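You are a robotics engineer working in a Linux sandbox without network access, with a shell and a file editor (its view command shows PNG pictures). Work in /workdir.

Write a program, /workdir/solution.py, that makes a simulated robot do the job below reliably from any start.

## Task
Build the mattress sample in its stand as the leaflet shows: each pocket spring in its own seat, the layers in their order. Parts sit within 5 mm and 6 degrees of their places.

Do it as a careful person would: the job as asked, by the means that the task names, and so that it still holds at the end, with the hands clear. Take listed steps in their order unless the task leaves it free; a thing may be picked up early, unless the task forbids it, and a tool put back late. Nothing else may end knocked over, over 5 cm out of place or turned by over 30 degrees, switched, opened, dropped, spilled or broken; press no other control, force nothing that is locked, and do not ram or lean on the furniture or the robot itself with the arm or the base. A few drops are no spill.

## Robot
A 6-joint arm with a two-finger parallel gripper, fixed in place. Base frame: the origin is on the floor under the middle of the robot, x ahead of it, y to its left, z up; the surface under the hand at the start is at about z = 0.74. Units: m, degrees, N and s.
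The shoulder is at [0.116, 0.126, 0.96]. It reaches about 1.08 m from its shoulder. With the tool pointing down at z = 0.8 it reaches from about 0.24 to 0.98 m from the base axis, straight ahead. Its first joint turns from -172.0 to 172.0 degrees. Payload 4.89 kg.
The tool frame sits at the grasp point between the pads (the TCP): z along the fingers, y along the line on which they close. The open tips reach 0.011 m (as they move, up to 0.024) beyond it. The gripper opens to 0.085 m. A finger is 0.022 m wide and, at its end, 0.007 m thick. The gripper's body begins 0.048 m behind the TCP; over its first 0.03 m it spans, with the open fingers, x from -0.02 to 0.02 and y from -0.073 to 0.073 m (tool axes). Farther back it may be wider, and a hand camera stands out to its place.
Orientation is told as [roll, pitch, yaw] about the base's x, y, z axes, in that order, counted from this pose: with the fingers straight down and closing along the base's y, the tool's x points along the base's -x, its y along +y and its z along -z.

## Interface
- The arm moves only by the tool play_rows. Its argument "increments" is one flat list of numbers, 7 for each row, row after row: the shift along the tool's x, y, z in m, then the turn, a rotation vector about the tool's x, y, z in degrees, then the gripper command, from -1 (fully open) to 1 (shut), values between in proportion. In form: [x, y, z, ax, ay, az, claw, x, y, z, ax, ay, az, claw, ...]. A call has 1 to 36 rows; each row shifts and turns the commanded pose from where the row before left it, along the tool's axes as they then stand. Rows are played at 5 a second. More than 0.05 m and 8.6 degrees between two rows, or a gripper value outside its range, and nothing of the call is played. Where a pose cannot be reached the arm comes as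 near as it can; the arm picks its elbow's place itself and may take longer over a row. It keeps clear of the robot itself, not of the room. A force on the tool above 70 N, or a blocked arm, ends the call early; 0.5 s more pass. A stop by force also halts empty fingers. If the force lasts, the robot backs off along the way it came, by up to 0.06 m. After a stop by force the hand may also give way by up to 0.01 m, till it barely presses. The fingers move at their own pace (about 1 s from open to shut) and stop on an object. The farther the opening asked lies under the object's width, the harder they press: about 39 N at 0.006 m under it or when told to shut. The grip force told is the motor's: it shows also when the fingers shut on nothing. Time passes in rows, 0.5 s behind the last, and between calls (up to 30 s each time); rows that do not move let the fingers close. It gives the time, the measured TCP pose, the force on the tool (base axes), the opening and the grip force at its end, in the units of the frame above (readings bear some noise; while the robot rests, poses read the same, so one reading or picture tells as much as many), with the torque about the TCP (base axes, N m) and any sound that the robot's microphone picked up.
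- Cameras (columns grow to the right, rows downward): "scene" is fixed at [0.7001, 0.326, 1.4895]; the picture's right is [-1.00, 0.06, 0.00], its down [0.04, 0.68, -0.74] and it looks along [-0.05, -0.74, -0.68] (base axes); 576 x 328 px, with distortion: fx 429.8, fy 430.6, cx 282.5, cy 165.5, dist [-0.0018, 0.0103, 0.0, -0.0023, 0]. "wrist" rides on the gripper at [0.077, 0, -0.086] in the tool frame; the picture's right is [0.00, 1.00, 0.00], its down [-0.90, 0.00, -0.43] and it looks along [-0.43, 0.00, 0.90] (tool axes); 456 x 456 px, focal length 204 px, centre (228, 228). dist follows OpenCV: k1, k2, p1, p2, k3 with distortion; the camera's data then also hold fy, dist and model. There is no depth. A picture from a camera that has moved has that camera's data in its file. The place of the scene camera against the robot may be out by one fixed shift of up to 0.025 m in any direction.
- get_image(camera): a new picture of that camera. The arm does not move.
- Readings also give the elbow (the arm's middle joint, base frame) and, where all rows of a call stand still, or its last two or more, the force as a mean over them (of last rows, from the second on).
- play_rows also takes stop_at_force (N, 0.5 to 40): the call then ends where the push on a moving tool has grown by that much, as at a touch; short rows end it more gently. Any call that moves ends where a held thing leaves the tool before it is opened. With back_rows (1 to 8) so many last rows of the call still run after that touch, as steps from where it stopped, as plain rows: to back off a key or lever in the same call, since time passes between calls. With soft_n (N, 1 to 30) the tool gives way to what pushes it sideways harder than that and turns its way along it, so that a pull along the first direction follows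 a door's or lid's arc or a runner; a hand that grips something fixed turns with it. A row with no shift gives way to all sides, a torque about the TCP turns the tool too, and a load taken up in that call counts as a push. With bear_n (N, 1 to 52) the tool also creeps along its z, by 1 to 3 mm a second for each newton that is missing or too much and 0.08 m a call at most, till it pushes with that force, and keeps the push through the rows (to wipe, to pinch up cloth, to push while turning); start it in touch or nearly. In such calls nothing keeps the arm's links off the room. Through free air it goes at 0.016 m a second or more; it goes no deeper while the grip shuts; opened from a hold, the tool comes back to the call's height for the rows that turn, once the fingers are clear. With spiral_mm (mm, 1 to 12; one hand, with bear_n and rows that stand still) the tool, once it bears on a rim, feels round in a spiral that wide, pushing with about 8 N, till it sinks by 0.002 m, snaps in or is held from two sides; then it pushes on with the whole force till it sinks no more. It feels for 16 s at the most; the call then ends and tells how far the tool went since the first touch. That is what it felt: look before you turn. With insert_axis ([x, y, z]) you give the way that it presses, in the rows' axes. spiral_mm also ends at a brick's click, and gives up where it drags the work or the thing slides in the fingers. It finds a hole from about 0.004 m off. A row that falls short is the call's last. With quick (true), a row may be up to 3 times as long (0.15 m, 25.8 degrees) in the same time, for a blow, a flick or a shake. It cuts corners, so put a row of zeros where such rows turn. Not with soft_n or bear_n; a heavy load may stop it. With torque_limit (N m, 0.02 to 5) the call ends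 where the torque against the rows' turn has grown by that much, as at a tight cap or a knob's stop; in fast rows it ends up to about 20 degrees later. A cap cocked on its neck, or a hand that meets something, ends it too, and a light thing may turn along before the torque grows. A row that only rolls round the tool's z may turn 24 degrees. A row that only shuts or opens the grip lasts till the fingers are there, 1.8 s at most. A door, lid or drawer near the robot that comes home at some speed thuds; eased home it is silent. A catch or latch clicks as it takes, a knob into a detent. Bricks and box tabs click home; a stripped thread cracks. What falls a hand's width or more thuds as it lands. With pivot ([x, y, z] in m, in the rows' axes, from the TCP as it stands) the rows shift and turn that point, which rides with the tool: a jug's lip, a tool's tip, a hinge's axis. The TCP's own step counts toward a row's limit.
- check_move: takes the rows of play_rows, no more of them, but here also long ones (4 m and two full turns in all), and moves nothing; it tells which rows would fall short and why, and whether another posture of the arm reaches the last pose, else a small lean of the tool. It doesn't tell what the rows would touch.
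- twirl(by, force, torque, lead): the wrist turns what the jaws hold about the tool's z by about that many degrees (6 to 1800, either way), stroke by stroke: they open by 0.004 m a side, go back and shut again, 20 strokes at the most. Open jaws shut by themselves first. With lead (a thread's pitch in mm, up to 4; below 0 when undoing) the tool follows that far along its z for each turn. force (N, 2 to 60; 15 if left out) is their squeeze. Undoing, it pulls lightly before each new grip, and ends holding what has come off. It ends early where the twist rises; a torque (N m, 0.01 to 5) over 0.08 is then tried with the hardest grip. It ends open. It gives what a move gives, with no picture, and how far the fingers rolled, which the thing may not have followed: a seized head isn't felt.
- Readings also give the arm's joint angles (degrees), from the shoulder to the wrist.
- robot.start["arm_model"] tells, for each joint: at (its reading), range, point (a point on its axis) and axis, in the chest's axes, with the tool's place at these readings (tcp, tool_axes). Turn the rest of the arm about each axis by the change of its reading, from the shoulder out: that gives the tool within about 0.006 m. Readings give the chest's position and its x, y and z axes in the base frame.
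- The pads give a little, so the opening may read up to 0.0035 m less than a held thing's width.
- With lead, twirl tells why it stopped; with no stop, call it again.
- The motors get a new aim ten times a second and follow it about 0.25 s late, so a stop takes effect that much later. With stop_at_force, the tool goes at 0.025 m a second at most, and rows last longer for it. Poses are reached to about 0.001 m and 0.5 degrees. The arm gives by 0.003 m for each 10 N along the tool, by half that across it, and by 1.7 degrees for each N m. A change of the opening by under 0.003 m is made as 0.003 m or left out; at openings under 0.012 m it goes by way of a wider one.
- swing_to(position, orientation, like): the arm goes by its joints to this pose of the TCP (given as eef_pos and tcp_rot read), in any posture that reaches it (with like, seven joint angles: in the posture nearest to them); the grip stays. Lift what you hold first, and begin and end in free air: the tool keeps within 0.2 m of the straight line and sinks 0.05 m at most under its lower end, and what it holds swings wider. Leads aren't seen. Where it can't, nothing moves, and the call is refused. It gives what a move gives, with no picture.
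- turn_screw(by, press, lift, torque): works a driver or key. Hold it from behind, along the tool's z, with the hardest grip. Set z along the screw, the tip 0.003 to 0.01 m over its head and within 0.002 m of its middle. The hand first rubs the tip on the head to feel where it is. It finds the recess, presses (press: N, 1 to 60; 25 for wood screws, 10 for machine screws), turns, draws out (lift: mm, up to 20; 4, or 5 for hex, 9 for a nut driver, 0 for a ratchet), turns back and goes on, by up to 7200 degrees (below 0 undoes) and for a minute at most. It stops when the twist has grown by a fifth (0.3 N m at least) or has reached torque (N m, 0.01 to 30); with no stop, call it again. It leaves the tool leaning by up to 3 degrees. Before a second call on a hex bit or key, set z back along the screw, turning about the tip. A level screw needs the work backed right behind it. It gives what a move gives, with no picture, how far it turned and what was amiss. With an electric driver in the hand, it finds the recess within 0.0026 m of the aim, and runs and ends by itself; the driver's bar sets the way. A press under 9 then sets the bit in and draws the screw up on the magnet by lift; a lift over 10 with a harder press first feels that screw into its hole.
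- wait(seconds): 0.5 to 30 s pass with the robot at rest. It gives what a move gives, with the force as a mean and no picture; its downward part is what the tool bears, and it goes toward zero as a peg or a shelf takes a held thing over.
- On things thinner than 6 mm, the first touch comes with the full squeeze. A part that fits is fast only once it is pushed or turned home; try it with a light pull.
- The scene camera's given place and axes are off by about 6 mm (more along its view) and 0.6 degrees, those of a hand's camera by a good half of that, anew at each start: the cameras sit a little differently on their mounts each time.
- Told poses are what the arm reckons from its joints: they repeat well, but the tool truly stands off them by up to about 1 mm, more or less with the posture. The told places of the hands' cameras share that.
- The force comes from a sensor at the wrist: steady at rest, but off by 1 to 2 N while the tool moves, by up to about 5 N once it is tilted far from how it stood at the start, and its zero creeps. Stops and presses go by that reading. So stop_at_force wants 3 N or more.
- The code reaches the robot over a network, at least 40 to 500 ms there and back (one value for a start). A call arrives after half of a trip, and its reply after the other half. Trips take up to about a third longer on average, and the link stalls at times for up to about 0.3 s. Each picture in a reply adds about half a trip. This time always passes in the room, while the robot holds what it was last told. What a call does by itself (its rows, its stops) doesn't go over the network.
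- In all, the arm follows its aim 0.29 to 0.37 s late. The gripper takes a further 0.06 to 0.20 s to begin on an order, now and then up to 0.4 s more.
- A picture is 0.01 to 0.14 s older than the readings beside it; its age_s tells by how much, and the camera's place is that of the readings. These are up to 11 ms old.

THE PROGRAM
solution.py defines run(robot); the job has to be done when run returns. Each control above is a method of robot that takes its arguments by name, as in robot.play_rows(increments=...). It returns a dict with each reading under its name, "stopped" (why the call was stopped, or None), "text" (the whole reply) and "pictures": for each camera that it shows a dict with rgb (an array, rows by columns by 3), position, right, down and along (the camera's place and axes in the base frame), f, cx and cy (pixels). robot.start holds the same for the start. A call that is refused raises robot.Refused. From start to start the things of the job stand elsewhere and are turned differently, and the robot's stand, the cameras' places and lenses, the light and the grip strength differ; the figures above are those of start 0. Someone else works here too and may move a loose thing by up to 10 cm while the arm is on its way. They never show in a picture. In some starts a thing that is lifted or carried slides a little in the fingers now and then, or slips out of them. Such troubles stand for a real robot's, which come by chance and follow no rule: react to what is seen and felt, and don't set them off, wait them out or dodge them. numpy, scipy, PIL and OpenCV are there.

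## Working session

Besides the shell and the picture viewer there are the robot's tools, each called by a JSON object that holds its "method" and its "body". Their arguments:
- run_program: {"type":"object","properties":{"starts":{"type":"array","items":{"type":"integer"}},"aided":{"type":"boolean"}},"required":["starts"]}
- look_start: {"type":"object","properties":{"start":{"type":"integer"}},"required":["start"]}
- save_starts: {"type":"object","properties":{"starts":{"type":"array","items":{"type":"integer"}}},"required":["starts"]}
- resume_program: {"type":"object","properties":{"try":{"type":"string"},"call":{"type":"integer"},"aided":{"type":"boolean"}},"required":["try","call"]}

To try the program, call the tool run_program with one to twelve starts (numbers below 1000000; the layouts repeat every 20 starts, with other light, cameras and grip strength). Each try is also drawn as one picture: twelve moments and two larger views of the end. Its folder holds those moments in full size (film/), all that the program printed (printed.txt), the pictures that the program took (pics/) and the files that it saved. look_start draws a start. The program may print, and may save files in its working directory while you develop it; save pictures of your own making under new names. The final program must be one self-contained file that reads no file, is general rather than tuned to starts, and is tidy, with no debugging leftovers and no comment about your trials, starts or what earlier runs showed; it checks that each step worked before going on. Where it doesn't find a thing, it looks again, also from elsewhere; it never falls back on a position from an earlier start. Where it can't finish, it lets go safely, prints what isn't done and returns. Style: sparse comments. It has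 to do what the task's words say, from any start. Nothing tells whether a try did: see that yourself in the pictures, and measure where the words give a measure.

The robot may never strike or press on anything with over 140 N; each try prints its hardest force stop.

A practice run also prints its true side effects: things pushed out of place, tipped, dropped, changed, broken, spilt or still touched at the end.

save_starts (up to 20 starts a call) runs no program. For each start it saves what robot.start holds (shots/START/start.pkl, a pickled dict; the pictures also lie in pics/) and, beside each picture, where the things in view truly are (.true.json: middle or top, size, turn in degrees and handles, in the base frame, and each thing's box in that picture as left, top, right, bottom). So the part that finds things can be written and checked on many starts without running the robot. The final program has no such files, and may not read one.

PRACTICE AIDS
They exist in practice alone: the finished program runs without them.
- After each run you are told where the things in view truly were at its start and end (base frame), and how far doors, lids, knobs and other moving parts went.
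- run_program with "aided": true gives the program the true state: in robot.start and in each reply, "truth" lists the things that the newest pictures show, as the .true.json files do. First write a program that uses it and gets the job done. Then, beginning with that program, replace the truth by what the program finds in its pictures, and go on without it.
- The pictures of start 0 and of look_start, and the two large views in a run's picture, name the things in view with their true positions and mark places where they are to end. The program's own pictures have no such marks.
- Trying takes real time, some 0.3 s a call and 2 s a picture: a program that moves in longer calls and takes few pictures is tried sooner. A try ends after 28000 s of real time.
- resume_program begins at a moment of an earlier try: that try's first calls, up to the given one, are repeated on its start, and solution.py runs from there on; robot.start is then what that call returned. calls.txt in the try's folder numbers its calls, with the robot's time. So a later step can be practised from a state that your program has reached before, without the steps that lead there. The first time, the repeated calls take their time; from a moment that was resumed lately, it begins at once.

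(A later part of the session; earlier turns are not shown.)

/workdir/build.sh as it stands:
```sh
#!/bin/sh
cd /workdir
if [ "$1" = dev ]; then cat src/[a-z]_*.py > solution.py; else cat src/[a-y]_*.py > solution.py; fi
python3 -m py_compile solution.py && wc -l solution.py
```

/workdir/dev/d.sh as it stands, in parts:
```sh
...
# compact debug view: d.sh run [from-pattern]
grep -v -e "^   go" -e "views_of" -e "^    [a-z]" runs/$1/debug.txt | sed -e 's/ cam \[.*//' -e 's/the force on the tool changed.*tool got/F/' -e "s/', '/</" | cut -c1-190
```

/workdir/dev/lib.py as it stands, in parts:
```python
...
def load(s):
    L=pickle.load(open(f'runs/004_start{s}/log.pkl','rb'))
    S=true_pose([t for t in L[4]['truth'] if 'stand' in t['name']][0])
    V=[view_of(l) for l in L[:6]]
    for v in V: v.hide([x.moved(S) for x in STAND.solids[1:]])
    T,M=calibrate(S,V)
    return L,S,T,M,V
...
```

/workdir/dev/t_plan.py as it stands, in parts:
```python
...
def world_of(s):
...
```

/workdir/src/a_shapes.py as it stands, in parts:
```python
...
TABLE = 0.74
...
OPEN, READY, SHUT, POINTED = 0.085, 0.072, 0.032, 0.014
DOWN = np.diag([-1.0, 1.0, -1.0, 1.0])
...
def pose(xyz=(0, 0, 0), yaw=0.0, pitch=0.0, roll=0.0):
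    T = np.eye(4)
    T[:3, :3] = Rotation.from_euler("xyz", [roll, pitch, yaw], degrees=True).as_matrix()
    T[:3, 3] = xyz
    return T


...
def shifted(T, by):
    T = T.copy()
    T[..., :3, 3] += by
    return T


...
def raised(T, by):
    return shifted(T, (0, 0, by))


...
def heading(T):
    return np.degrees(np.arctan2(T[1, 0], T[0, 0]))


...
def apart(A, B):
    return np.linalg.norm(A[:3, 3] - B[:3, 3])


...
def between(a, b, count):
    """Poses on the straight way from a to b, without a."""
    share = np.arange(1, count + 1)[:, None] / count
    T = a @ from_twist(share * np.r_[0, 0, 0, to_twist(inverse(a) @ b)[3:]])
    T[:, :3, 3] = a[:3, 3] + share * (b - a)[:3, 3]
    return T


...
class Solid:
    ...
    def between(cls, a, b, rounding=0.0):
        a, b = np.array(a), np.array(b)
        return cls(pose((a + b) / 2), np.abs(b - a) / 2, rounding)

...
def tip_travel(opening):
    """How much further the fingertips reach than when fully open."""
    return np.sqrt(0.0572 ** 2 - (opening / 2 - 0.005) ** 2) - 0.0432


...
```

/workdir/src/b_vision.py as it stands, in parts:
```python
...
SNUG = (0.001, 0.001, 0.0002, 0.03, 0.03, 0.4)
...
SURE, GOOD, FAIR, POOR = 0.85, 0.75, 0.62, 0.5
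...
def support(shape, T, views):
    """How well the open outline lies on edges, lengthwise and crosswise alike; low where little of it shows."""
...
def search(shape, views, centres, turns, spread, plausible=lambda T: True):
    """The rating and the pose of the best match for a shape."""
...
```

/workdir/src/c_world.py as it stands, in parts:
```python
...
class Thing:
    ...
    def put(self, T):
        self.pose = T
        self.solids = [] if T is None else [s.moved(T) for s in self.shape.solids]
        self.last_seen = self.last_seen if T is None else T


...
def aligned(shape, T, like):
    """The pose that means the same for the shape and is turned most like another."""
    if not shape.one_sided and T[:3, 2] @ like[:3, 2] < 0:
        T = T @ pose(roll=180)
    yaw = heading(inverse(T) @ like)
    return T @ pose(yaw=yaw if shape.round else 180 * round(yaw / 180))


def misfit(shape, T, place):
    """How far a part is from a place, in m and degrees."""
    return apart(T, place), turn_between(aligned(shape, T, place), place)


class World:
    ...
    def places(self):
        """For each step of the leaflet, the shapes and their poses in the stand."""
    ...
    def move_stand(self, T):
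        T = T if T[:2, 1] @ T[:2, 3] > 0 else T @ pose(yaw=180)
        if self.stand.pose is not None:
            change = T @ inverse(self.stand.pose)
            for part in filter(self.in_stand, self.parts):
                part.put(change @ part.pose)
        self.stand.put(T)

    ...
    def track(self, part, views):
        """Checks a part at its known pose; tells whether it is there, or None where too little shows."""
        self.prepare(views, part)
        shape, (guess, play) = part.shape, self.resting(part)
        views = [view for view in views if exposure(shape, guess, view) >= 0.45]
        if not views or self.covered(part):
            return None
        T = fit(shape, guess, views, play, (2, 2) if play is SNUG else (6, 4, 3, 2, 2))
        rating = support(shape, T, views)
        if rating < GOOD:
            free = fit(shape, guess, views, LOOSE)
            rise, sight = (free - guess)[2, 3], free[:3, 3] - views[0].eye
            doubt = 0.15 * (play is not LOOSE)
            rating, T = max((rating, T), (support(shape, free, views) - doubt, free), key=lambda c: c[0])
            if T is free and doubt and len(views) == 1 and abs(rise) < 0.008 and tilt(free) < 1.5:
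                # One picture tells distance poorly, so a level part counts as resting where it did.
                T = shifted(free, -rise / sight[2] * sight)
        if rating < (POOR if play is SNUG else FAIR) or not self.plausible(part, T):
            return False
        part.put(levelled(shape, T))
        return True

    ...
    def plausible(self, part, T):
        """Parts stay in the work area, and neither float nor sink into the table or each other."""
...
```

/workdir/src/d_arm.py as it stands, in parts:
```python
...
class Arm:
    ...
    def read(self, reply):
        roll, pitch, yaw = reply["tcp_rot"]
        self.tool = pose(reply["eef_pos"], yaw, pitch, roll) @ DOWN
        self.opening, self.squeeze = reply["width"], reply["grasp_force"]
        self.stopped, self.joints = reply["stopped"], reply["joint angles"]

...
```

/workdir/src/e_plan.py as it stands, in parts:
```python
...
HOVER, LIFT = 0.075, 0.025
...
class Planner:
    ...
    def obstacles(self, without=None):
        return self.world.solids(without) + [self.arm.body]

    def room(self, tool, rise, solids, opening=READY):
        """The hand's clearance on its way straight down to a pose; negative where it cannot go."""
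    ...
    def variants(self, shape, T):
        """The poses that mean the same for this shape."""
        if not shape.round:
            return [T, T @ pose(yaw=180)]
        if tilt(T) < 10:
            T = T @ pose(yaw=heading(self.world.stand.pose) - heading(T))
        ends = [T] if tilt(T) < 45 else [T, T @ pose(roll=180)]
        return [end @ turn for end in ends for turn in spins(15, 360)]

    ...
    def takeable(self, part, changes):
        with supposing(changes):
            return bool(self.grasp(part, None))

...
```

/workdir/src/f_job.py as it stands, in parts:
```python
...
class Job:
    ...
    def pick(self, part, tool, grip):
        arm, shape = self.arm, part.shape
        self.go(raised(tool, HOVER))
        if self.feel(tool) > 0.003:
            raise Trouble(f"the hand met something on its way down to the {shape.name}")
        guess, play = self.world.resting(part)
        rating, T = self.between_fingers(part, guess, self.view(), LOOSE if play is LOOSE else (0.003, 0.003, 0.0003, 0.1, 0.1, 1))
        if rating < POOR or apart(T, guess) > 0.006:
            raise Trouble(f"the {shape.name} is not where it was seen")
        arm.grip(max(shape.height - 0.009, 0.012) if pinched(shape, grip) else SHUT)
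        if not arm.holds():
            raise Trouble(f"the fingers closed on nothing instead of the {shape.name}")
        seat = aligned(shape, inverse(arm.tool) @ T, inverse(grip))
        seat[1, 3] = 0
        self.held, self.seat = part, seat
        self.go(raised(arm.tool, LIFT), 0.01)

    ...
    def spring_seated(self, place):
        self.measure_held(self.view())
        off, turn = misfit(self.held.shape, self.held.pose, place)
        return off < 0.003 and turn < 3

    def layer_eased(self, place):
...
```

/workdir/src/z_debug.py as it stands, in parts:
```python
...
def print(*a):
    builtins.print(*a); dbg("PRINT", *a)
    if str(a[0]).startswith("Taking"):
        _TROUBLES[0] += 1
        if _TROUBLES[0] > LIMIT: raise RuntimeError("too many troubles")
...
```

```bash
cd /workdir && python3 -m dev.score '043*'; n=$(grep -n "stopped off" runs/043_start53/debug.txt | head -1 | cut -d: -f1); sed -n "$((n-32)),$((n+75))p" runs/043_start53/debug.txt | grep -v -e "^   go" -e views_of -e "^    [a-z]" | sed -e 's/ cam \[.*//' -e 's/the force on the tool changed.*tool got/F/' | cut -c1-170
```

```text
043_start51 1.0 2.0 2.2 1.0 1.0 0.0 1.4/t180 0.0 stand moved 0.0
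043_start52 1.0 1.3 0.1 0.9 1.0 1.0 1.0 1.0 stand moved 0.0
043_start53 1.0 1.0 0.0 1.4 1.4 1.0 0.0 1.0 stand moved 0.0
043_start54 88.8 MISSING MISSING MISSING MISSING 456.5 268.6 284.1 stand moved 0.0
043_start55 1.0 0.0 0.0 0.0 2.2 1.0 0.0 1.0 stand moved 0.0
043_start57 1.4 1.4 0.0 1.4 1.4 1.4 0.0/t180 1.4 stand moved 0.0
 pic 48 call 193 t 382.6 ['look', 'transfer'] z 0.934 w 0.072 f 0.1
   track blue spring True [-24.0, -0.1, 92.4] yaw -62.3 tilt 0.1 0.93 err [2.6, -0.7, -0.1] tilt 0
   track blue spring True [29.1, -1.5, 92.3] yaw 2.4 tilt 0.1 0.94 err [1.7, -0.1, -0.1] tilt 0
   track white spring True [-76.7, -0.3, 92.4] yaw 9.1 tilt 0.1 0.94 err [3.9, -0.8, -0.1] tilt 0
MOVE white spring (1, 3) tool in part [0.0, -0.0, 30.0] lean 0 
 pic 49 call 196 t 390.8 ['look', 'hover'] z 0.895 w 0.072 f 0.1
   track white spring True [124.8, 209.8, 52.3] yaw -159.6 tilt 0.1 0.94 err [-2.5, -0.8, -0.1] tilt 0
   feel [0.1, -0.2, 0.7] [0.1, 0.0, 0.06] [0.1, 0.5, -0.5]
 pic 50 call 199 t 395.9 ['pick', 'transfer'] z 0.819 w 0.072 f 0.0
   fingers 0.73
 pic 51 call 204 t 402.7 ['look', 'insert'] z 0.983 w 0.05 f 31.7
   fingers 0.84
   held [-1.7, -0.4, 31.9] [-0.0, -0.0, -0.0] at [83.2, 129.2, 213.2] yaw -0.3 tilt 0.3 err [-1.2, -0.3, -2.3] tilt 0
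   track blue spring True [-27.0, 1.5, 92.5] yaw 70.8 tilt 0.4 0.92 err [-0.4, 0.9, 0.0] tilt 0
   track blue spring True [26.8, 0.4, 92.3] yaw 110.9 tilt 0.1 0.90 err [-0.6, 1.8, -0.1] tilt 0
   stays True 0.85 exp 0.60
   feel [0.5, -0.0, -0.5] [0.01, -0.0, 0.22] [-0.5, 0.0, -0.1]
 pic 52 call 209 t 413.0 ['look', 'insert'] z 0.878 w 0.05 f 31.5
   fingers 0.90
   held [-2.5, -0.5, 32.6] [-0.0, 0.0, -0.0] at [82.0, -0.8, 108.2] yaw -0.3 tilt 0.1 err [0.6, -0.4, -3.2] tilt 0
   track blue spring True [-27.0, -0.8, 94.9] yaw 127.4 tilt 2.0 0.76 err [-0.4, -1.3, 2.4] tilt 0
   track blue spring True [26.5, -1.5, 92.4] yaw -140.3 tilt 0.2 0.60 err [-0.9, -0.1, 0.0] tilt 0
   stop 211 stopped in row 6: F [0.5689, -0.0291, 0.8595] [-0.2, -0.1, -0.4] 0.05 32.1 
   feel [-0.2, -0.3, -0.9] [0.04, 0.01, 0.22] [-0.2, -0.1, -0.4]
 pic 53 call 212 t 416.2 ['spring_seated', 'insert'] z 0.860 w 0.05 f 32.1
   fingers 0.90
   held [-3.0, -0.3, 33.0] [-0.0, 0.0, -0.0] at [82.5, -0.8, 88.9] yaw -0.3 tilt 0.1 err [1.1, -0.4, -3.5] tilt 0
PRINT The white spring stopped off its place; lifting it again.
 pic 54 call 214 t 419.8 ['look', 'insert'] z 0.985 w 0.05 f 31.8
   fingers 0.88
   held [-1.6, -0.3, 30.9] [-0.1, 0.1, -0.0] at [81.1, -1.1, 216.4] yaw -0.3 tilt 0.2 err [-1.4, -0.7, -1.9] tilt 0
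   track blue spring True [-26.9, -0.5, 92.5] yaw -20.9 tilt 0.1 0.97 err [-0.3, -1.0, -0.0] tilt 0
   track blue spring True [26.8, -1.5, 92.4] yaw 149.0 tilt 0.1 0.99 err [-0.6, -0.1, 0.0] tilt 0
   feel [0.0, 0.9, 1.1] [0.06, 0.07, 0.22] [-0.4, 0.1, 0.3]
 pic 55 call 217 t 426.3 ['look', 'insert'] z 0.876 w 0.05 f 31.4
   fingers 0.90
   held [-2.6, -0.4, 32.2] [-0.1, 0.1, -0.0] at [82.7, 0.1, 105.9] yaw -0.3 tilt 0.2 err [0.3, -0.6, -2.4] tilt 0
   track blue spring True [-27.1, -0.2, 92.4] yaw 146.8 tilt 0.1 0.74 err [-0.5, -0.8, -0.1] tilt 0
   track blue spring True [26.5, -1.3, 92.0] yaw -177.4 tilt 0.1 0.75 err [-0.9, 0.1, -0.5] tilt 0
   stop 219 stopped in row 5: F [0.5692, -0.0283, 0.8593] [-0.1, 0.5, 0.1] 0.05 31.8 
   feel [0.4, 0.0, -1.1] [0.09, 0.08, 0.22] [-0.1, 0.5, 0.1]
 pic 56 call 220 t 429.3 ['spring_seated', 'insert'] z 0.859 w 0.05 f 31.8
   fingers 0.89
   held [-3.2, -0.1, 32.8] [-0.1, 0.1, -0.0] at [81.9, -0.3, 88.8] yaw -0.3 tilt 0.2 err [0.5, -1.0, -3.5] tilt 0
PRINT The white spring stopped off its place; lifting it again.
 pic 57 call 222 t 433.0 ['look', 'insert'] z 0.985 w 0.05 f 31.4
   fingers 0.88
   held [-1.3, -0.4, 31.7] [-0.1, 0.1, -0.0] at [80.7, -0.9, 216.1] yaw -0.3 tilt 0.3 err [-0.9, -0.4, -2.3] tilt 0
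   track blue spring True [-27.0, -0.5, 92.4] yaw -10.2 tilt 0.1 0.95 err [-0.4, -1.1, -0.1] tilt 0
   track blue spring True [26.7, -1.6, 92.4] yaw -176.0 tilt 0.1 0.99 err [-0.7, -0.2, -0.0] tilt 0
   feel [0.0, 0.9, 1.3] [0.1, 0.14, 0.22] [0.0, -0.1, -0.5]
 pic 58 call 225 t 439.5 ['look', 'insert'] z 0.876 w 0.05 f 31.1
   fingers 0.90
   held [-2.9, -0.5, 32.4] [-0.1, 0.1, -0.0] at [83.2, 0.1, 106.3] yaw -0.3 tilt 0.2 err [0.8, -0.6, -3.0] tilt 0
   track blue spring True [-26.8, -0.4, 92.3] yaw -176.6 tilt 0.1 0.76 err [-0.2, -1.0, -0.1] tilt 0
   track blue spring True [26.7, -1.6, 92.4] yaw -179.1 tilt 0.2 0.65 err [-0.7, -0.2, 0.0] tilt 0
   stop 227 stopped in row 5: F [0.5694, -0.0279, 0.8593] [0.3, -0.1, 0.3] 0.05 32.1 
   feel [0.4, 0.2, -0.9] [0.13, 0.15, 0.22] [0.3, -0.1, 0.3]
 pic 59 call 228 t 442.5 ['spring_seated', 'insert'] z 0.859 w 0.05 f 32.1
   fingers 0.89
   held [-2.7, -0.5, 32.9] [-0.1, 0.2, -0.0] at [81.0, -0.5, 88.8] yaw -0.3 tilt 0.2 err [0.6, -1.1, -3.6] tilt 0
PRINT The white spring stopped off its place; lifting it again.
 pic 60 call 230 t 446.1 ['look', 'insert'] z 0.986 w 0.05 f 31.5
   fingers 0.89
   held [-1.3, -0.6, 32.1] [-0.1, 0.2, -0.0] at [80.2, -0.6, 215.7] yaw -0.3 tilt 0.8 err [-1.4, -0.2, -2.6] tilt 0
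   track blue spring True [-26.9, -0.5, 92.4] yaw -4.8 tilt 0.1 0.94 err [-0.3, -1.1, -0.1] tilt 0
   track blue spring True [26.7, -1.7, 92.4] yaw 179.6 tilt 0.1 0.99 err [-0.7, -1.2, -0.0] tilt 0
 pic 61 call 233 t 451.7 ['set_aside', 'transfer'] z 0.859 w 0.05 f 31.9
   fingers 0.88
   held [-1.9, -0.4, 31.9] [-0.1, 0.2, -0.0] at [99.9, 149.5, 89.7] yaw -0.3 tilt 0.2 err [-0.4, -1.1, -2.7] tilt 0
   stop 235 stopped in row 8: F [0.72, -0.048, 0.8195] [0.2, 0.2, -0.2] 0.05 31.7 
   feel [-0.3, 0.3, -1.0] [0.08, 0.18, 0.26] [0.2, 0.2, -0.2]
   stand True [569.5, 50.1] -90.01 0.89 exp 0.57
   find white spring 5 [100.3, 149.5, 50.4] yaw 27.8 tilt 0.3 0.95 err [0.2, -1.0, -2.1] tilt 0
SURVEY mount [-1.2, -1.6, -1.8] stand [569.5, 50.1] leaflet [-7.9, 302.3, 1.9] yaw 2.1 tilt 0.1 
MOVE white spring (1, 3) tool in part [0.0, 0.0, 30.0] lean 0 
 pic 67 call 255 t 495.6 ['look', 'hover'] z 0.893 w 0.0716 f 0.1
   track white spring True [98.3, 150.0, 52.4] yaw -174.0 tilt 0.1 0.94 err [-1.9, -0.5, -0.1] tilt 0
   feel [0.3, -0.2, 0.1] [0.0, 0.0, 0.29] [-0.1, -0.1, -0.3]
 pic 68 call 258 t 500.9 ['pick', 'transfer'] z 0.820 w 0.0716 f 0.1
```

```bash
cd /workdir && for s in 51 53; do grep -B7 -A1 -e "is not where" runs/043_start$s/debug.txt | grep -v -e "^   go" -e views_of -e "^    [a-z]" | sed -e 's/ cam \[.*//' | cut -c1-150; done; grep -B12 -A22 "no part" runs/043_start51/debug.txt | grep -e foam -e PRINT -e PUSH -e MOVE | cut -c1-150
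```

```text
 pic 75 call 294 t 621.6 ['look', 'hover'] z 0.855 w 0.0725 f 0.1
   track white spring True [82.7, -0.5, 91.3] yaw -142.7 tilt 0.0 0.91 err [1.6, -1.2, -0.1] tilt 0
   track felt pad True [81.7, -78.8, 20.4] yaw -178.3 tilt 26.8 0.91 err [3.4, -0.5, -0.9] tilt 26
MOVE felt pad None tool in part [20.0, 0.0, 17.7] lean 50 
 pic 76 call 297 t 625.2 ['look', 'hover'] z 0.850 w 0.0725 f 0.1
   track white spring True [82.9, -0.7, 91.2] yaw -87.4 tilt 0.0 0.84 err [1.7, -1.4, -0.2] tilt 0
   track felt pad False [81.7, -78.8, 20.4] yaw -178.3 tilt 26.8 0.90 err [3.4, -0.5, -0.9] tilt 26
PRINT Taking stock again: the felt pad is not where it was seen.
--
 pic 83 call 320 t 682.4 ['look', 'hover'] z 0.855 w 0.0725 f 0.1
   track white spring True [82.7, -0.2, 91.3] yaw -139.7 tilt 0.1 0.89 err [1.7, -1.0, -0.0] tilt 0
   track felt pad True [81.7, -78.9, 21.0] yaw -178.4 tilt 26.7 0.94 err [3.5, -0.7, -0.3] tilt 26
MOVE felt pad None tool in part [0.0, 0.0, 17.7] lean 49 
 pic 84 call 323 t 686.1 ['look', 'hover'] z 0.851 w 0.0725 f 0.1
   track white spring True [82.8, -0.6, 91.2] yaw -146.7 tilt 0.1 0.85 err [1.7, -1.3, -0.2] tilt 0
   track felt pad False [81.7, -78.9, 21.0] yaw -178.4 tilt 26.7 0.91 err [3.5, -0.7, -0.3] tilt 26
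PRINT Taking stock again: the felt pad is not where it was seen.
MOVE latex layer (3, 0) tool in part [-25.0, 0.0, 12.9] lean 0 
 pic 117 call 450 t 881.0 ['look', 'hover'] z 0.837 w 0.0727 f 0.1
   track latex layer True [-104.4, 150.0, 15.1] yaw 0.1 tilt 0.4 0.34 err [-2.6, -0.6, 0.0] tilt 0
   feel [1.1, 1.0, 0.2] [-0.08, 0.23, 0.09] [0.8, 0.9, 0.4]
 pic 118 call 453 t 886.2 ['pick', 'transfer'] z 0.765 w 0.0727 f 0.0
   fingers 0.27
PRINT Taking stock again: the latex layer is not where it was seen.
--
MOVE latex layer (3, 0) tool in part [-25.0, 0.0, 12.9] lean 0 
 pic 124 call 472 t 922.5 ['look', 'hover'] z 0.839 w 0.0727 f 0.1
   track latex layer True [-104.3, 149.8, 15.0] yaw 0.1 tilt 0.4 0.34 err [-2.3, -0.5, 0.0] tilt 0
   feel [0.1, 0.2, -0.2] [-0.12, -0.14, 0.09] [0.2, 0.4, 0.2]
 pic 125 call 475 t 927.8 ['pick', 'transfer'] z 0.765 w 0.0727 f 0.0
   fingers 0.30
PRINT Taking stock again: the latex layer is not where it was seen.
    base foam [0.9, -86.9, 11.5] yaw 0.7 tilt 6.5 err [0.8, 0.3, -1.7] tilt 0 
PRINT Taking stock again: no part of the next step can be taken.
    base foam [1.1, -88.1, 11.5] yaw 0.7 tilt 1.4 err [0.8, -0.9, -1.7] tilt 0 
PUSH base foam None tool in part [-154.3, -5.9, 23.0] lean 21 [108.0, 1.3, 0.0]
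   track base foam True [1.0, -87.6, 13.1] yaw 0.8 tilt 0.0 0.88 err [0.8, -0.3, -0.1] tilt 0
```

```bash
cd /workdir && cat > dev/tmp.py <<'E'
import glob,re,numpy as np
for f in sorted(glob.glob('runs/0[34]*/debug.txt')):
    t=open(f).read()
    z=[float(m) for m in re.findall(r'held .* err \[[^,]*, [^,]*, ([^\]]*)\]',t)]
    L=t.split('\n'); fi=[float(L[i+1].split()[1]) for i,l in enumerate(L) if "['pick'" in l and 'fingers' in L[i+1]]
    m=re.search(r'SURVEY mount (\[.*?\])',t)
    if len(z)>8: print(f[5:-10],m[1],'held z err med %.1f min %.1f max %.1f'%(np.median(z),min(z),max(z)),'pick ratings min',sorted(fi)[:3])
E
python3 -m dev.tmp
```

```text
034_start119 [1.7, -0.6, -0.9] held z err med -0.4 min -2.6 max 0.3 pick ratings min [0.88, 0.88, 0.9]
034_start132 [-0.7, -1.5, -1.4] held z err med -1.5 min -4.0 max -0.3 pick ratings min [0.81, 0.81, 0.84]
034_start138 [-1.7, -2.8, 0.3] held z err med 0.2 min -1.1 max 0.9 pick ratings min [0.9, 0.9, 0.9]
034_start140 [-0.8, 0.0, -5.5] held z err med -2.0 min -4.3 max -1.0 pick ratings min [0.57, 0.69, 0.7]
034_start144 [1.7, -0.7, -0.7] held z err med 0.3 min -1.7 max 0.8 pick ratings min [0.81, 0.84, 0.92]
034_start161 [1.0, -1.6, -1.1] held z err med -1.2 min -4.1 max -0.2 pick ratings min [0.81, 0.83, 0.85]
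034_start182 [1.2, 2.3, -3.1] held z err med -1.3 min -3.6 max -0.2 pick ratings min [0.72, 0.77, 0.83]
034_start188 [1.8, 3.4, 2.4] held z err med 0.6 min -0.8 max 1.8 pick ratings min [0.84, 0.88, 0.91]
034_start194 [2.1, 0.3, 0.0] held z err med 0.5 min -2.3 max 1.2 pick ratings min [0.8, 0.86, 0.89]
038_start114 [1.7, 0.7, -2.8] held z err med -0.7 min -2.7 max 33.2 pick ratings min [0.79, 0.79, 0.84]
038_start209 [-0.8, 1.7, -3.2] held z err med -0.6 min -2.6 max 0.8 pick ratings min [0.87, 0.88, 0.89]
038_start235 [-2.8, 1.3, -1.2] held z err med -1.0 min -4.4 max 0.3 pick ratings min [0.74, 0.78, 0.81]
038_start374 [-0.2, -0.2, 7.7] held z err med 0.7 min -1.3 max 1.7 pick ratings min [0.77, 0.77, 0.84]
038_start385 [-0.2, 2.4, 8.3] held z err med 0.2 min -4.4 max 1.0 pick ratings min [0.89, 0.9, 0.9]
039_start128 [2.3, 2.8, 1.1] held z err med -0.2 min -2.9 max 0.5 pick ratings min [0.85, 0.89, 0.9]
039_start193 [1.9, 1.4, 3.3] held z err med 0.0 min -1.6 max 0.8 pick ratings min [0.84, 0.9, 0.92]
039_start40 [-1.9, 0.8, -0.8] held z err med -1.6 min -4.2 max -0.7 pick ratings min [0.68, 0.7, 0.7]
039_start41 [-4.0, -3.0, -2.1] held z err med -1.6 min -4.6 max -1.0 pick ratings min [0.69, 0.72, 0.76]
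039_start42 [-1.6, -0.6, 0.2] held z err med 1.3 min -0.1 max 2.1 pick ratings min [0.8, 0.81, 0.84]
039_start43 [-1.4, -1.9, -4.9] held z err med -0.8 min -3.3 max 0.1 pick ratings min [0.85, 0.86, 0.88]
039_start44 [-1.4, -0.1, 0.7] held z err med 0.2 min -2.1 max 1.2 pick ratings min [0.77, 0.83, 0.92]
039_start45 [-2.6, -1.1, 1.2] held z err med -0.2 min -3.6 max 1.4 pick ratings min [0.88, 0.88, 0.88]
039_start46 [2.7, 3.2, -3.7] held z err med -0.9 min -3.2 max 0.2 pick ratings min [0.78, 0.8, 0.8]
039_start47 [1.3, 2.0, 1.9] held z err med 0.9 min -1.1 max 2.6 pick ratings min [0.77, 0.8, 0.83]
039_start48 [-1.9, -0.1, 0.8] held z err med 0.1 min -2.8 max 1.3 pick ratings min [0.87, 0.91, 0.92]
039_start49 [-2.3, -1.0, -5.5] held z err med -0.5 min -2.0 max 0.5 pick ratings min [0.83, 0.89, 0.9]
042_start50 [0.9, -1.2, -1.3] held z err med -0.9 min -3.1 max 1.5 pick ratings min [0.73, 0.83, 0.84]
042_start56 [-1.2, 4.8, 0.6] held z err med -1.0 min -2.9 max 2.8 pick ratings min [0.72, 0.76, 0.79]
042_start58 [-1.7, -0.1, -5.8] held z err med -1.1 min -4.3 max 1.8 pick ratings min [0.71, 0.76, 0.82]
042_start59 [0.7, -1.4, -3.0] held z err med -1.9 min -5.4 max 1.9 pick ratings min [0.55, 0.6, 0.66]
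043_start51 [1.2, -1.5, -3.8] held z err med -1.4 min -3.9 max -0.5 pick ratings min [0.7, 0.73, 0.77]
043_start52 [0.2, -0.3, -1.9] held z err med -1.8 min -4.0 max -0.6 pick ratings min [0.72, 0.76, 0.78]
043_start53 [-1.2, -1.6, -1.8] held z err med -2.8 min -5.2 max -1.9 pick ratings min [0.27, 0.3, 0.56]
043_start55 [-1.5, 2.9, 3.7] held z err med -0.3 min -3.1 max 0.5 pick ratings min [0.81, 0.83, 0.87]
043_start57 [1.7, -0.3, -2.3] held z err med -2.1 min -4.4 max -1.1 pick ratings min [0.61, 0.65, 0.7]
```

```bash
cd /workdir && cat > dev/e1.py <<'E'
from dev.ed import *
sub(C,"""        T = T if T[:2, 1] @ T[:2, 3] > 0 else T @ pose(yaw=180)
""","""        T = pose((*T[:2, 3], TABLE), heading(T) + 180 * (T[:2, 1] @ T[:2, 3] < 0))
""")
sub(C,"""        if rating < (POOR if play is SNUG else FAIR) or not self.plausible(part, T):
""","""        if not self.plausible(part, T):
            rating, T = support(shape, guess, views) * self.plausible(part, guess), guess
        if rating < (POOR if play is SNUG else FAIR):
""")
sub(F,"(0.003, 0.003, 0.0003, 0.1, 0.1, 1)","(0.003, 0.003, 0.002, 0.1, 0.1, 1)")
sub(F,"if rating < POOR or apart(T, guess) > 0.006:","if rating < POOR or apart(T, guess) > 0.007:")
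sub(F,"""                if not shape.round:
                    part.put(aligned(shape, place, part.pose))
""","""                part.put(raised(part.pose, (place - part.pose)[2, 3]) if shape.round else aligned(shape, place, part.pose))
""")
sub(F,"""        off, turn = misfit(self.held.shape, self.held.pose, place)
        return off < 0.003 and turn < 3
""","""        x, y, z = (self.held.pose - place)[:3, 3]
        return np.hypot(x, y) < 0.003 and z < 0.003 and misfit(self.held.shape, self.held.pose, place)[1] < 3
""")
E
python3 -m dev.e1; grep -e SURVEY -A8 runs/043_start54/debug.txt | tail -9 | cut -c1-120; cat dev/t_plan.py | head -30
```

```text
SURVEY mount [0.3, -0.9, 5.6] stand [100.8, -570.7] leaflet [25.2, 291.0, -0.8] yaw -3.4 tilt 0.0 
    base foam [-0.4, -86.3, 11.3] yaw 0.2 tilt 0.1 err [-0.2, 0.4, -0.0] tilt 0 
    white spring [-100.0, 142.0, 49.3] yaw 108.0 tilt 0.1 err [-1.0, 0.5, 0.3] tilt 0 
    blue spring [1.3, 193.7, 49.1] yaw 57.5 tilt 0.1 err [-0.7, 0.3, 0.1] tilt 0 
    blue spring [-115.5, 225.4, 49.1] yaw 83.9 tilt 0.1 err [-0.5, -0.1, 0.1] tilt 0 
    white spring [87.4, 162.1, 49.2] yaw 82.8 tilt 0.1 err [-0.5, 0.8, 0.1] tilt 0 
    felt pad [417.8, 121.5, 7.2] yaw -175.4 tilt 0.1 err [-0.2, 0.5, 0.0] tilt 0 
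    latex layer [-210.7, 60.4, 11.3] yaw -91.5 tilt 0.1 err [-1.6, -0.1, 0.1] tilt 0 
    quilted top [218.2, -27.9, 12.3] yaw -87.3 tilt 0.1 err [-0.5, 0.9, -0.0] tilt 0
from dev.lib import *
class Rb:
    def __init__(s,st): s.start=st
def world_of(s):
    d={};springs=[]
    for c in('scene','wrist'):
        for t in json.load(open(f'shots/{s}/pics/000_{c}.true.json'))['things']:
            if t['name']=='pocket spring':
                if all(np.linalg.norm(np.subtract(t['centre'],u['centre']))>.01 for u in springs): springs.append(t)
            elif t['name']=='leaflet': d.setdefault('leaf',[]).append(t)
            else: d[t['name']]=t
    extra={1:((.57,.15),90),5:((.05,-.57),0),18:((.51,-.368),45),19:((.51,-.438),45)}
    S=true_pose(d['sample stand']) if 'sample stand' in d else pose((*extra[s][0],.74),extra[s][1])
    W=World();W.move_stand(S);S=W.stand.pose
    d.setdefault('leaf',[]).append(dict(centre=list(apply(S,np.array([[0,.39,0]]))[0]),yaw=heading(S),far=1))
    t=min([t for t in d['leaf'] if np.linalg.norm(np.array(t['centre'])-S[:3,3])<.5][:1],key=lambda t:np.linalg.norm(np.array(t['centre'])-S[:3,3]));c=pose(t['centre'][:2]+[.74],t['yaw'])
    if (c[:3,1]@c[:3,3])<0:c=c@pose(yaw=180)
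    W.leaflet.put(c@pose((0,-.0965,0)))
    for p in W.parts:
        t=(springs.pop(0) if springs else None) if p.shape.round else d.get(p.shape.name)
        p.put(true_pose(t) if t else S@pose((.1*len(W.lost())-.3,-.15,p.shape.height/2)))
    return W
if __name__=='__main__':
  for s in map(int,sys.argv[1:]) if sys.argv[1:] else range(20):
    st=pickle.load(open(f'shots/{s}/start.pkl','rb'));A=Arm(Rb(st));W=world_of(s);P=Planner(A,W)
    m,r,_=A.posture(A.tool[None]); assert abs(r[0]-st['joint angles'][6])<1
    out=[];T0=time.time()
    for k in range(14):
        if not W.progress()[1]:break
        t0=time.time()
```

```bash
cd /workdir && cat > dev/tmp.py <<'E'
from dev.t_plan import *
import itertools
for s in (14,5,9,15):
  for n in (0,7):
    st=pickle.load(open(f'shots/{s}/start.pkl','rb'));A=Arm(Rb(st));W=world_of(s);P=Planner(A,W)
    for p,(sh,T) in list(zip(W.parts,sum(W.places(),[])))[:n]: p.put(T)
    S=W.stand.pose;part=W.parts[n];part.put(S@pose((0,-.087,part.shape.height/2)))
    for q in W.parts[n+1:]: q.put(None)
    ok=[]
    for sg in (-1,1):
        way=sg*S[:3,0]
        for cant,lean,spin in product((0,15,-15,30,-30),(0,15,30,-15,-30,-45),(180,0,90,-90)):
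            tip=[*(part.pose[:3,3]+(-.148-.0004*max(-lean,0))*way)[:2],TABLE+.004+.0002*(abs(lean)+abs(cant))]
            first=pose(tip,np.degrees(np.arctan2(way[1],way[0])),-lean,cant)@pose((0,0,0.011+tip_travel(POINTED)),spin)@DOWN
            last=shifted(first,.108*way)
            if P.room(first,HOVER,P.obstacles(),POINTED)>.003 and all(P.room(T,HOVER,P.obstacles(part),POINTED)>.003 for T in between(first,last,10)): ok.append((sg,cant,lean,spin))
    tk=[(sg,l,P.takeable(part,{part:shifted(part.pose,sg*l*S[:3,0])})) for sg in (-1,1) for l in (.1,.13,.17,.21)]
    print(s,n,S[:2,3],ok,[t[:2] for t in tk if t[2]],flush=True)
E
python3 -m dev.tmp
```

```text
14 0 [ 0.1  -0.57] [(-1, -15, -45, 0), (1, 15, 0, 180), (1, 15, 0, 0), (1, 15, 0, 90), (1, 15, 15, 180), (1, 15, 15, 0), (1, 15, 15, 90), (1, 15, 30, 180), (1, 15, 30, 0)] [(-1, 0.1), (-1, 0.13), (-1, 0.17), (-1, 0.21)]
14 7 [ 0.1  -0.57] [(1, 15, 0, 180), (1, 15, 0, 0), (1, 15, 0, 90), (1, 15, 15, 180), (1, 15, 15, 0), (1, 15, 15, 90), (1, 15, 30, 180), (1, 15, 30, 0)] [(-1, 0.1), (-1, 0.13), (-1, 0.17), (-1, 0.21)]
5 0 [ 0.05 -0.57] [(1, 15, 15, 180), (1, 15, 15, 0), (1, 15, 15, 90), (1, 15, 30, 180), (1, 15, 30, 0)] [(-1, 0.1), (-1, 0.13), (-1, 0.17), (-1, 0.21)]
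5 7 [ 0.05 -0.57] [(1, 15, 15, 180), (1, 15, 15, 0), (1, 15, 15, 90), (1, 15, 30, 180), (1, 15, 30, 0)] [(-1, 0.1), (-1, 0.13), (-1, 0.17), (-1, 0.21)]
9 0 [ 0.1  -0.57] [(-1, -15, -45, 0), (1, 15, 0, 180), (1, 15, 0, 0), (1, 15, 0, 90), (1, 15, 15, 180), (1, 15, 15, 0), (1, 15, 15, 90), (1, 15, 30, 180), (1, 15, 30, 0)] [(-1, 0.1), (-1, 0.13), (-1, 0.17), (-1, 0.21)]
9 7 [ 0.1  -0.57] [(1, 15, 0, 180), (1, 15, 0, 0), (1, 15, 0, 90), (1, 15, 15, 180), (1, 15, 15, 0), (1, 15, 15, 90), (1, 15, 30, 180), (1, 15, 30, 0)] [(-1, 0.1), (-1, 0.13), (-1, 0.17), (-1, 0.21)]
15 0 [ 0.15 -0.57] [(-1, -15, -30, 180), (-1, -15, -30, 0), (-1, -15, -45, 0), (-1, -30, -45, 180), (-1, -30, -45, 0), (1, 15, 0, 180), (1, 15, 0, 0), (1, 15, 0, 90), (1, 15, 15, 180), (1, 15, 15, 0), (1, 15, 15, 90), (1, 15, 30, 180), (1, 15, 30, 0), (1, 15, -15, 180), (1, 15, -15, 0), (1, 15, -15, 90)] [(-1, 0.1), (-1, 0.13), (-1, 0.17), (-1, 0.21), (1, 0.13), (1, 0.17), (1, 0.21)]
15 7 [ 0.15 -0.57] [(-1, -15, -30, 180), (-1, -15, -30, 0), (1, 15, 0, 180), (1, 15, 0, 0), (1, 15, 0, 90), (1, 15, 15, 180), (1, 15, 15, 0), (1, 15, 15, 90), (1, 15, 30, 180), (1, 15, 30, 0), (1, 15, -15, 180), (1, 15, -15, 0), (1, 15, -15, 90)] [(-1, 0.1), (-1, 0.13), (-1, 0.17), (-1, 0.21), (1, 0.13), (1, 0.17), (1, 0.21)]
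```

```bash
cd /workdir && sed -i 's/^DROPS = .*/DROPS = (0.0, 0.0)/' src/z_debug.py && ./build.sh dev
```

```text
1745 solution.py
```

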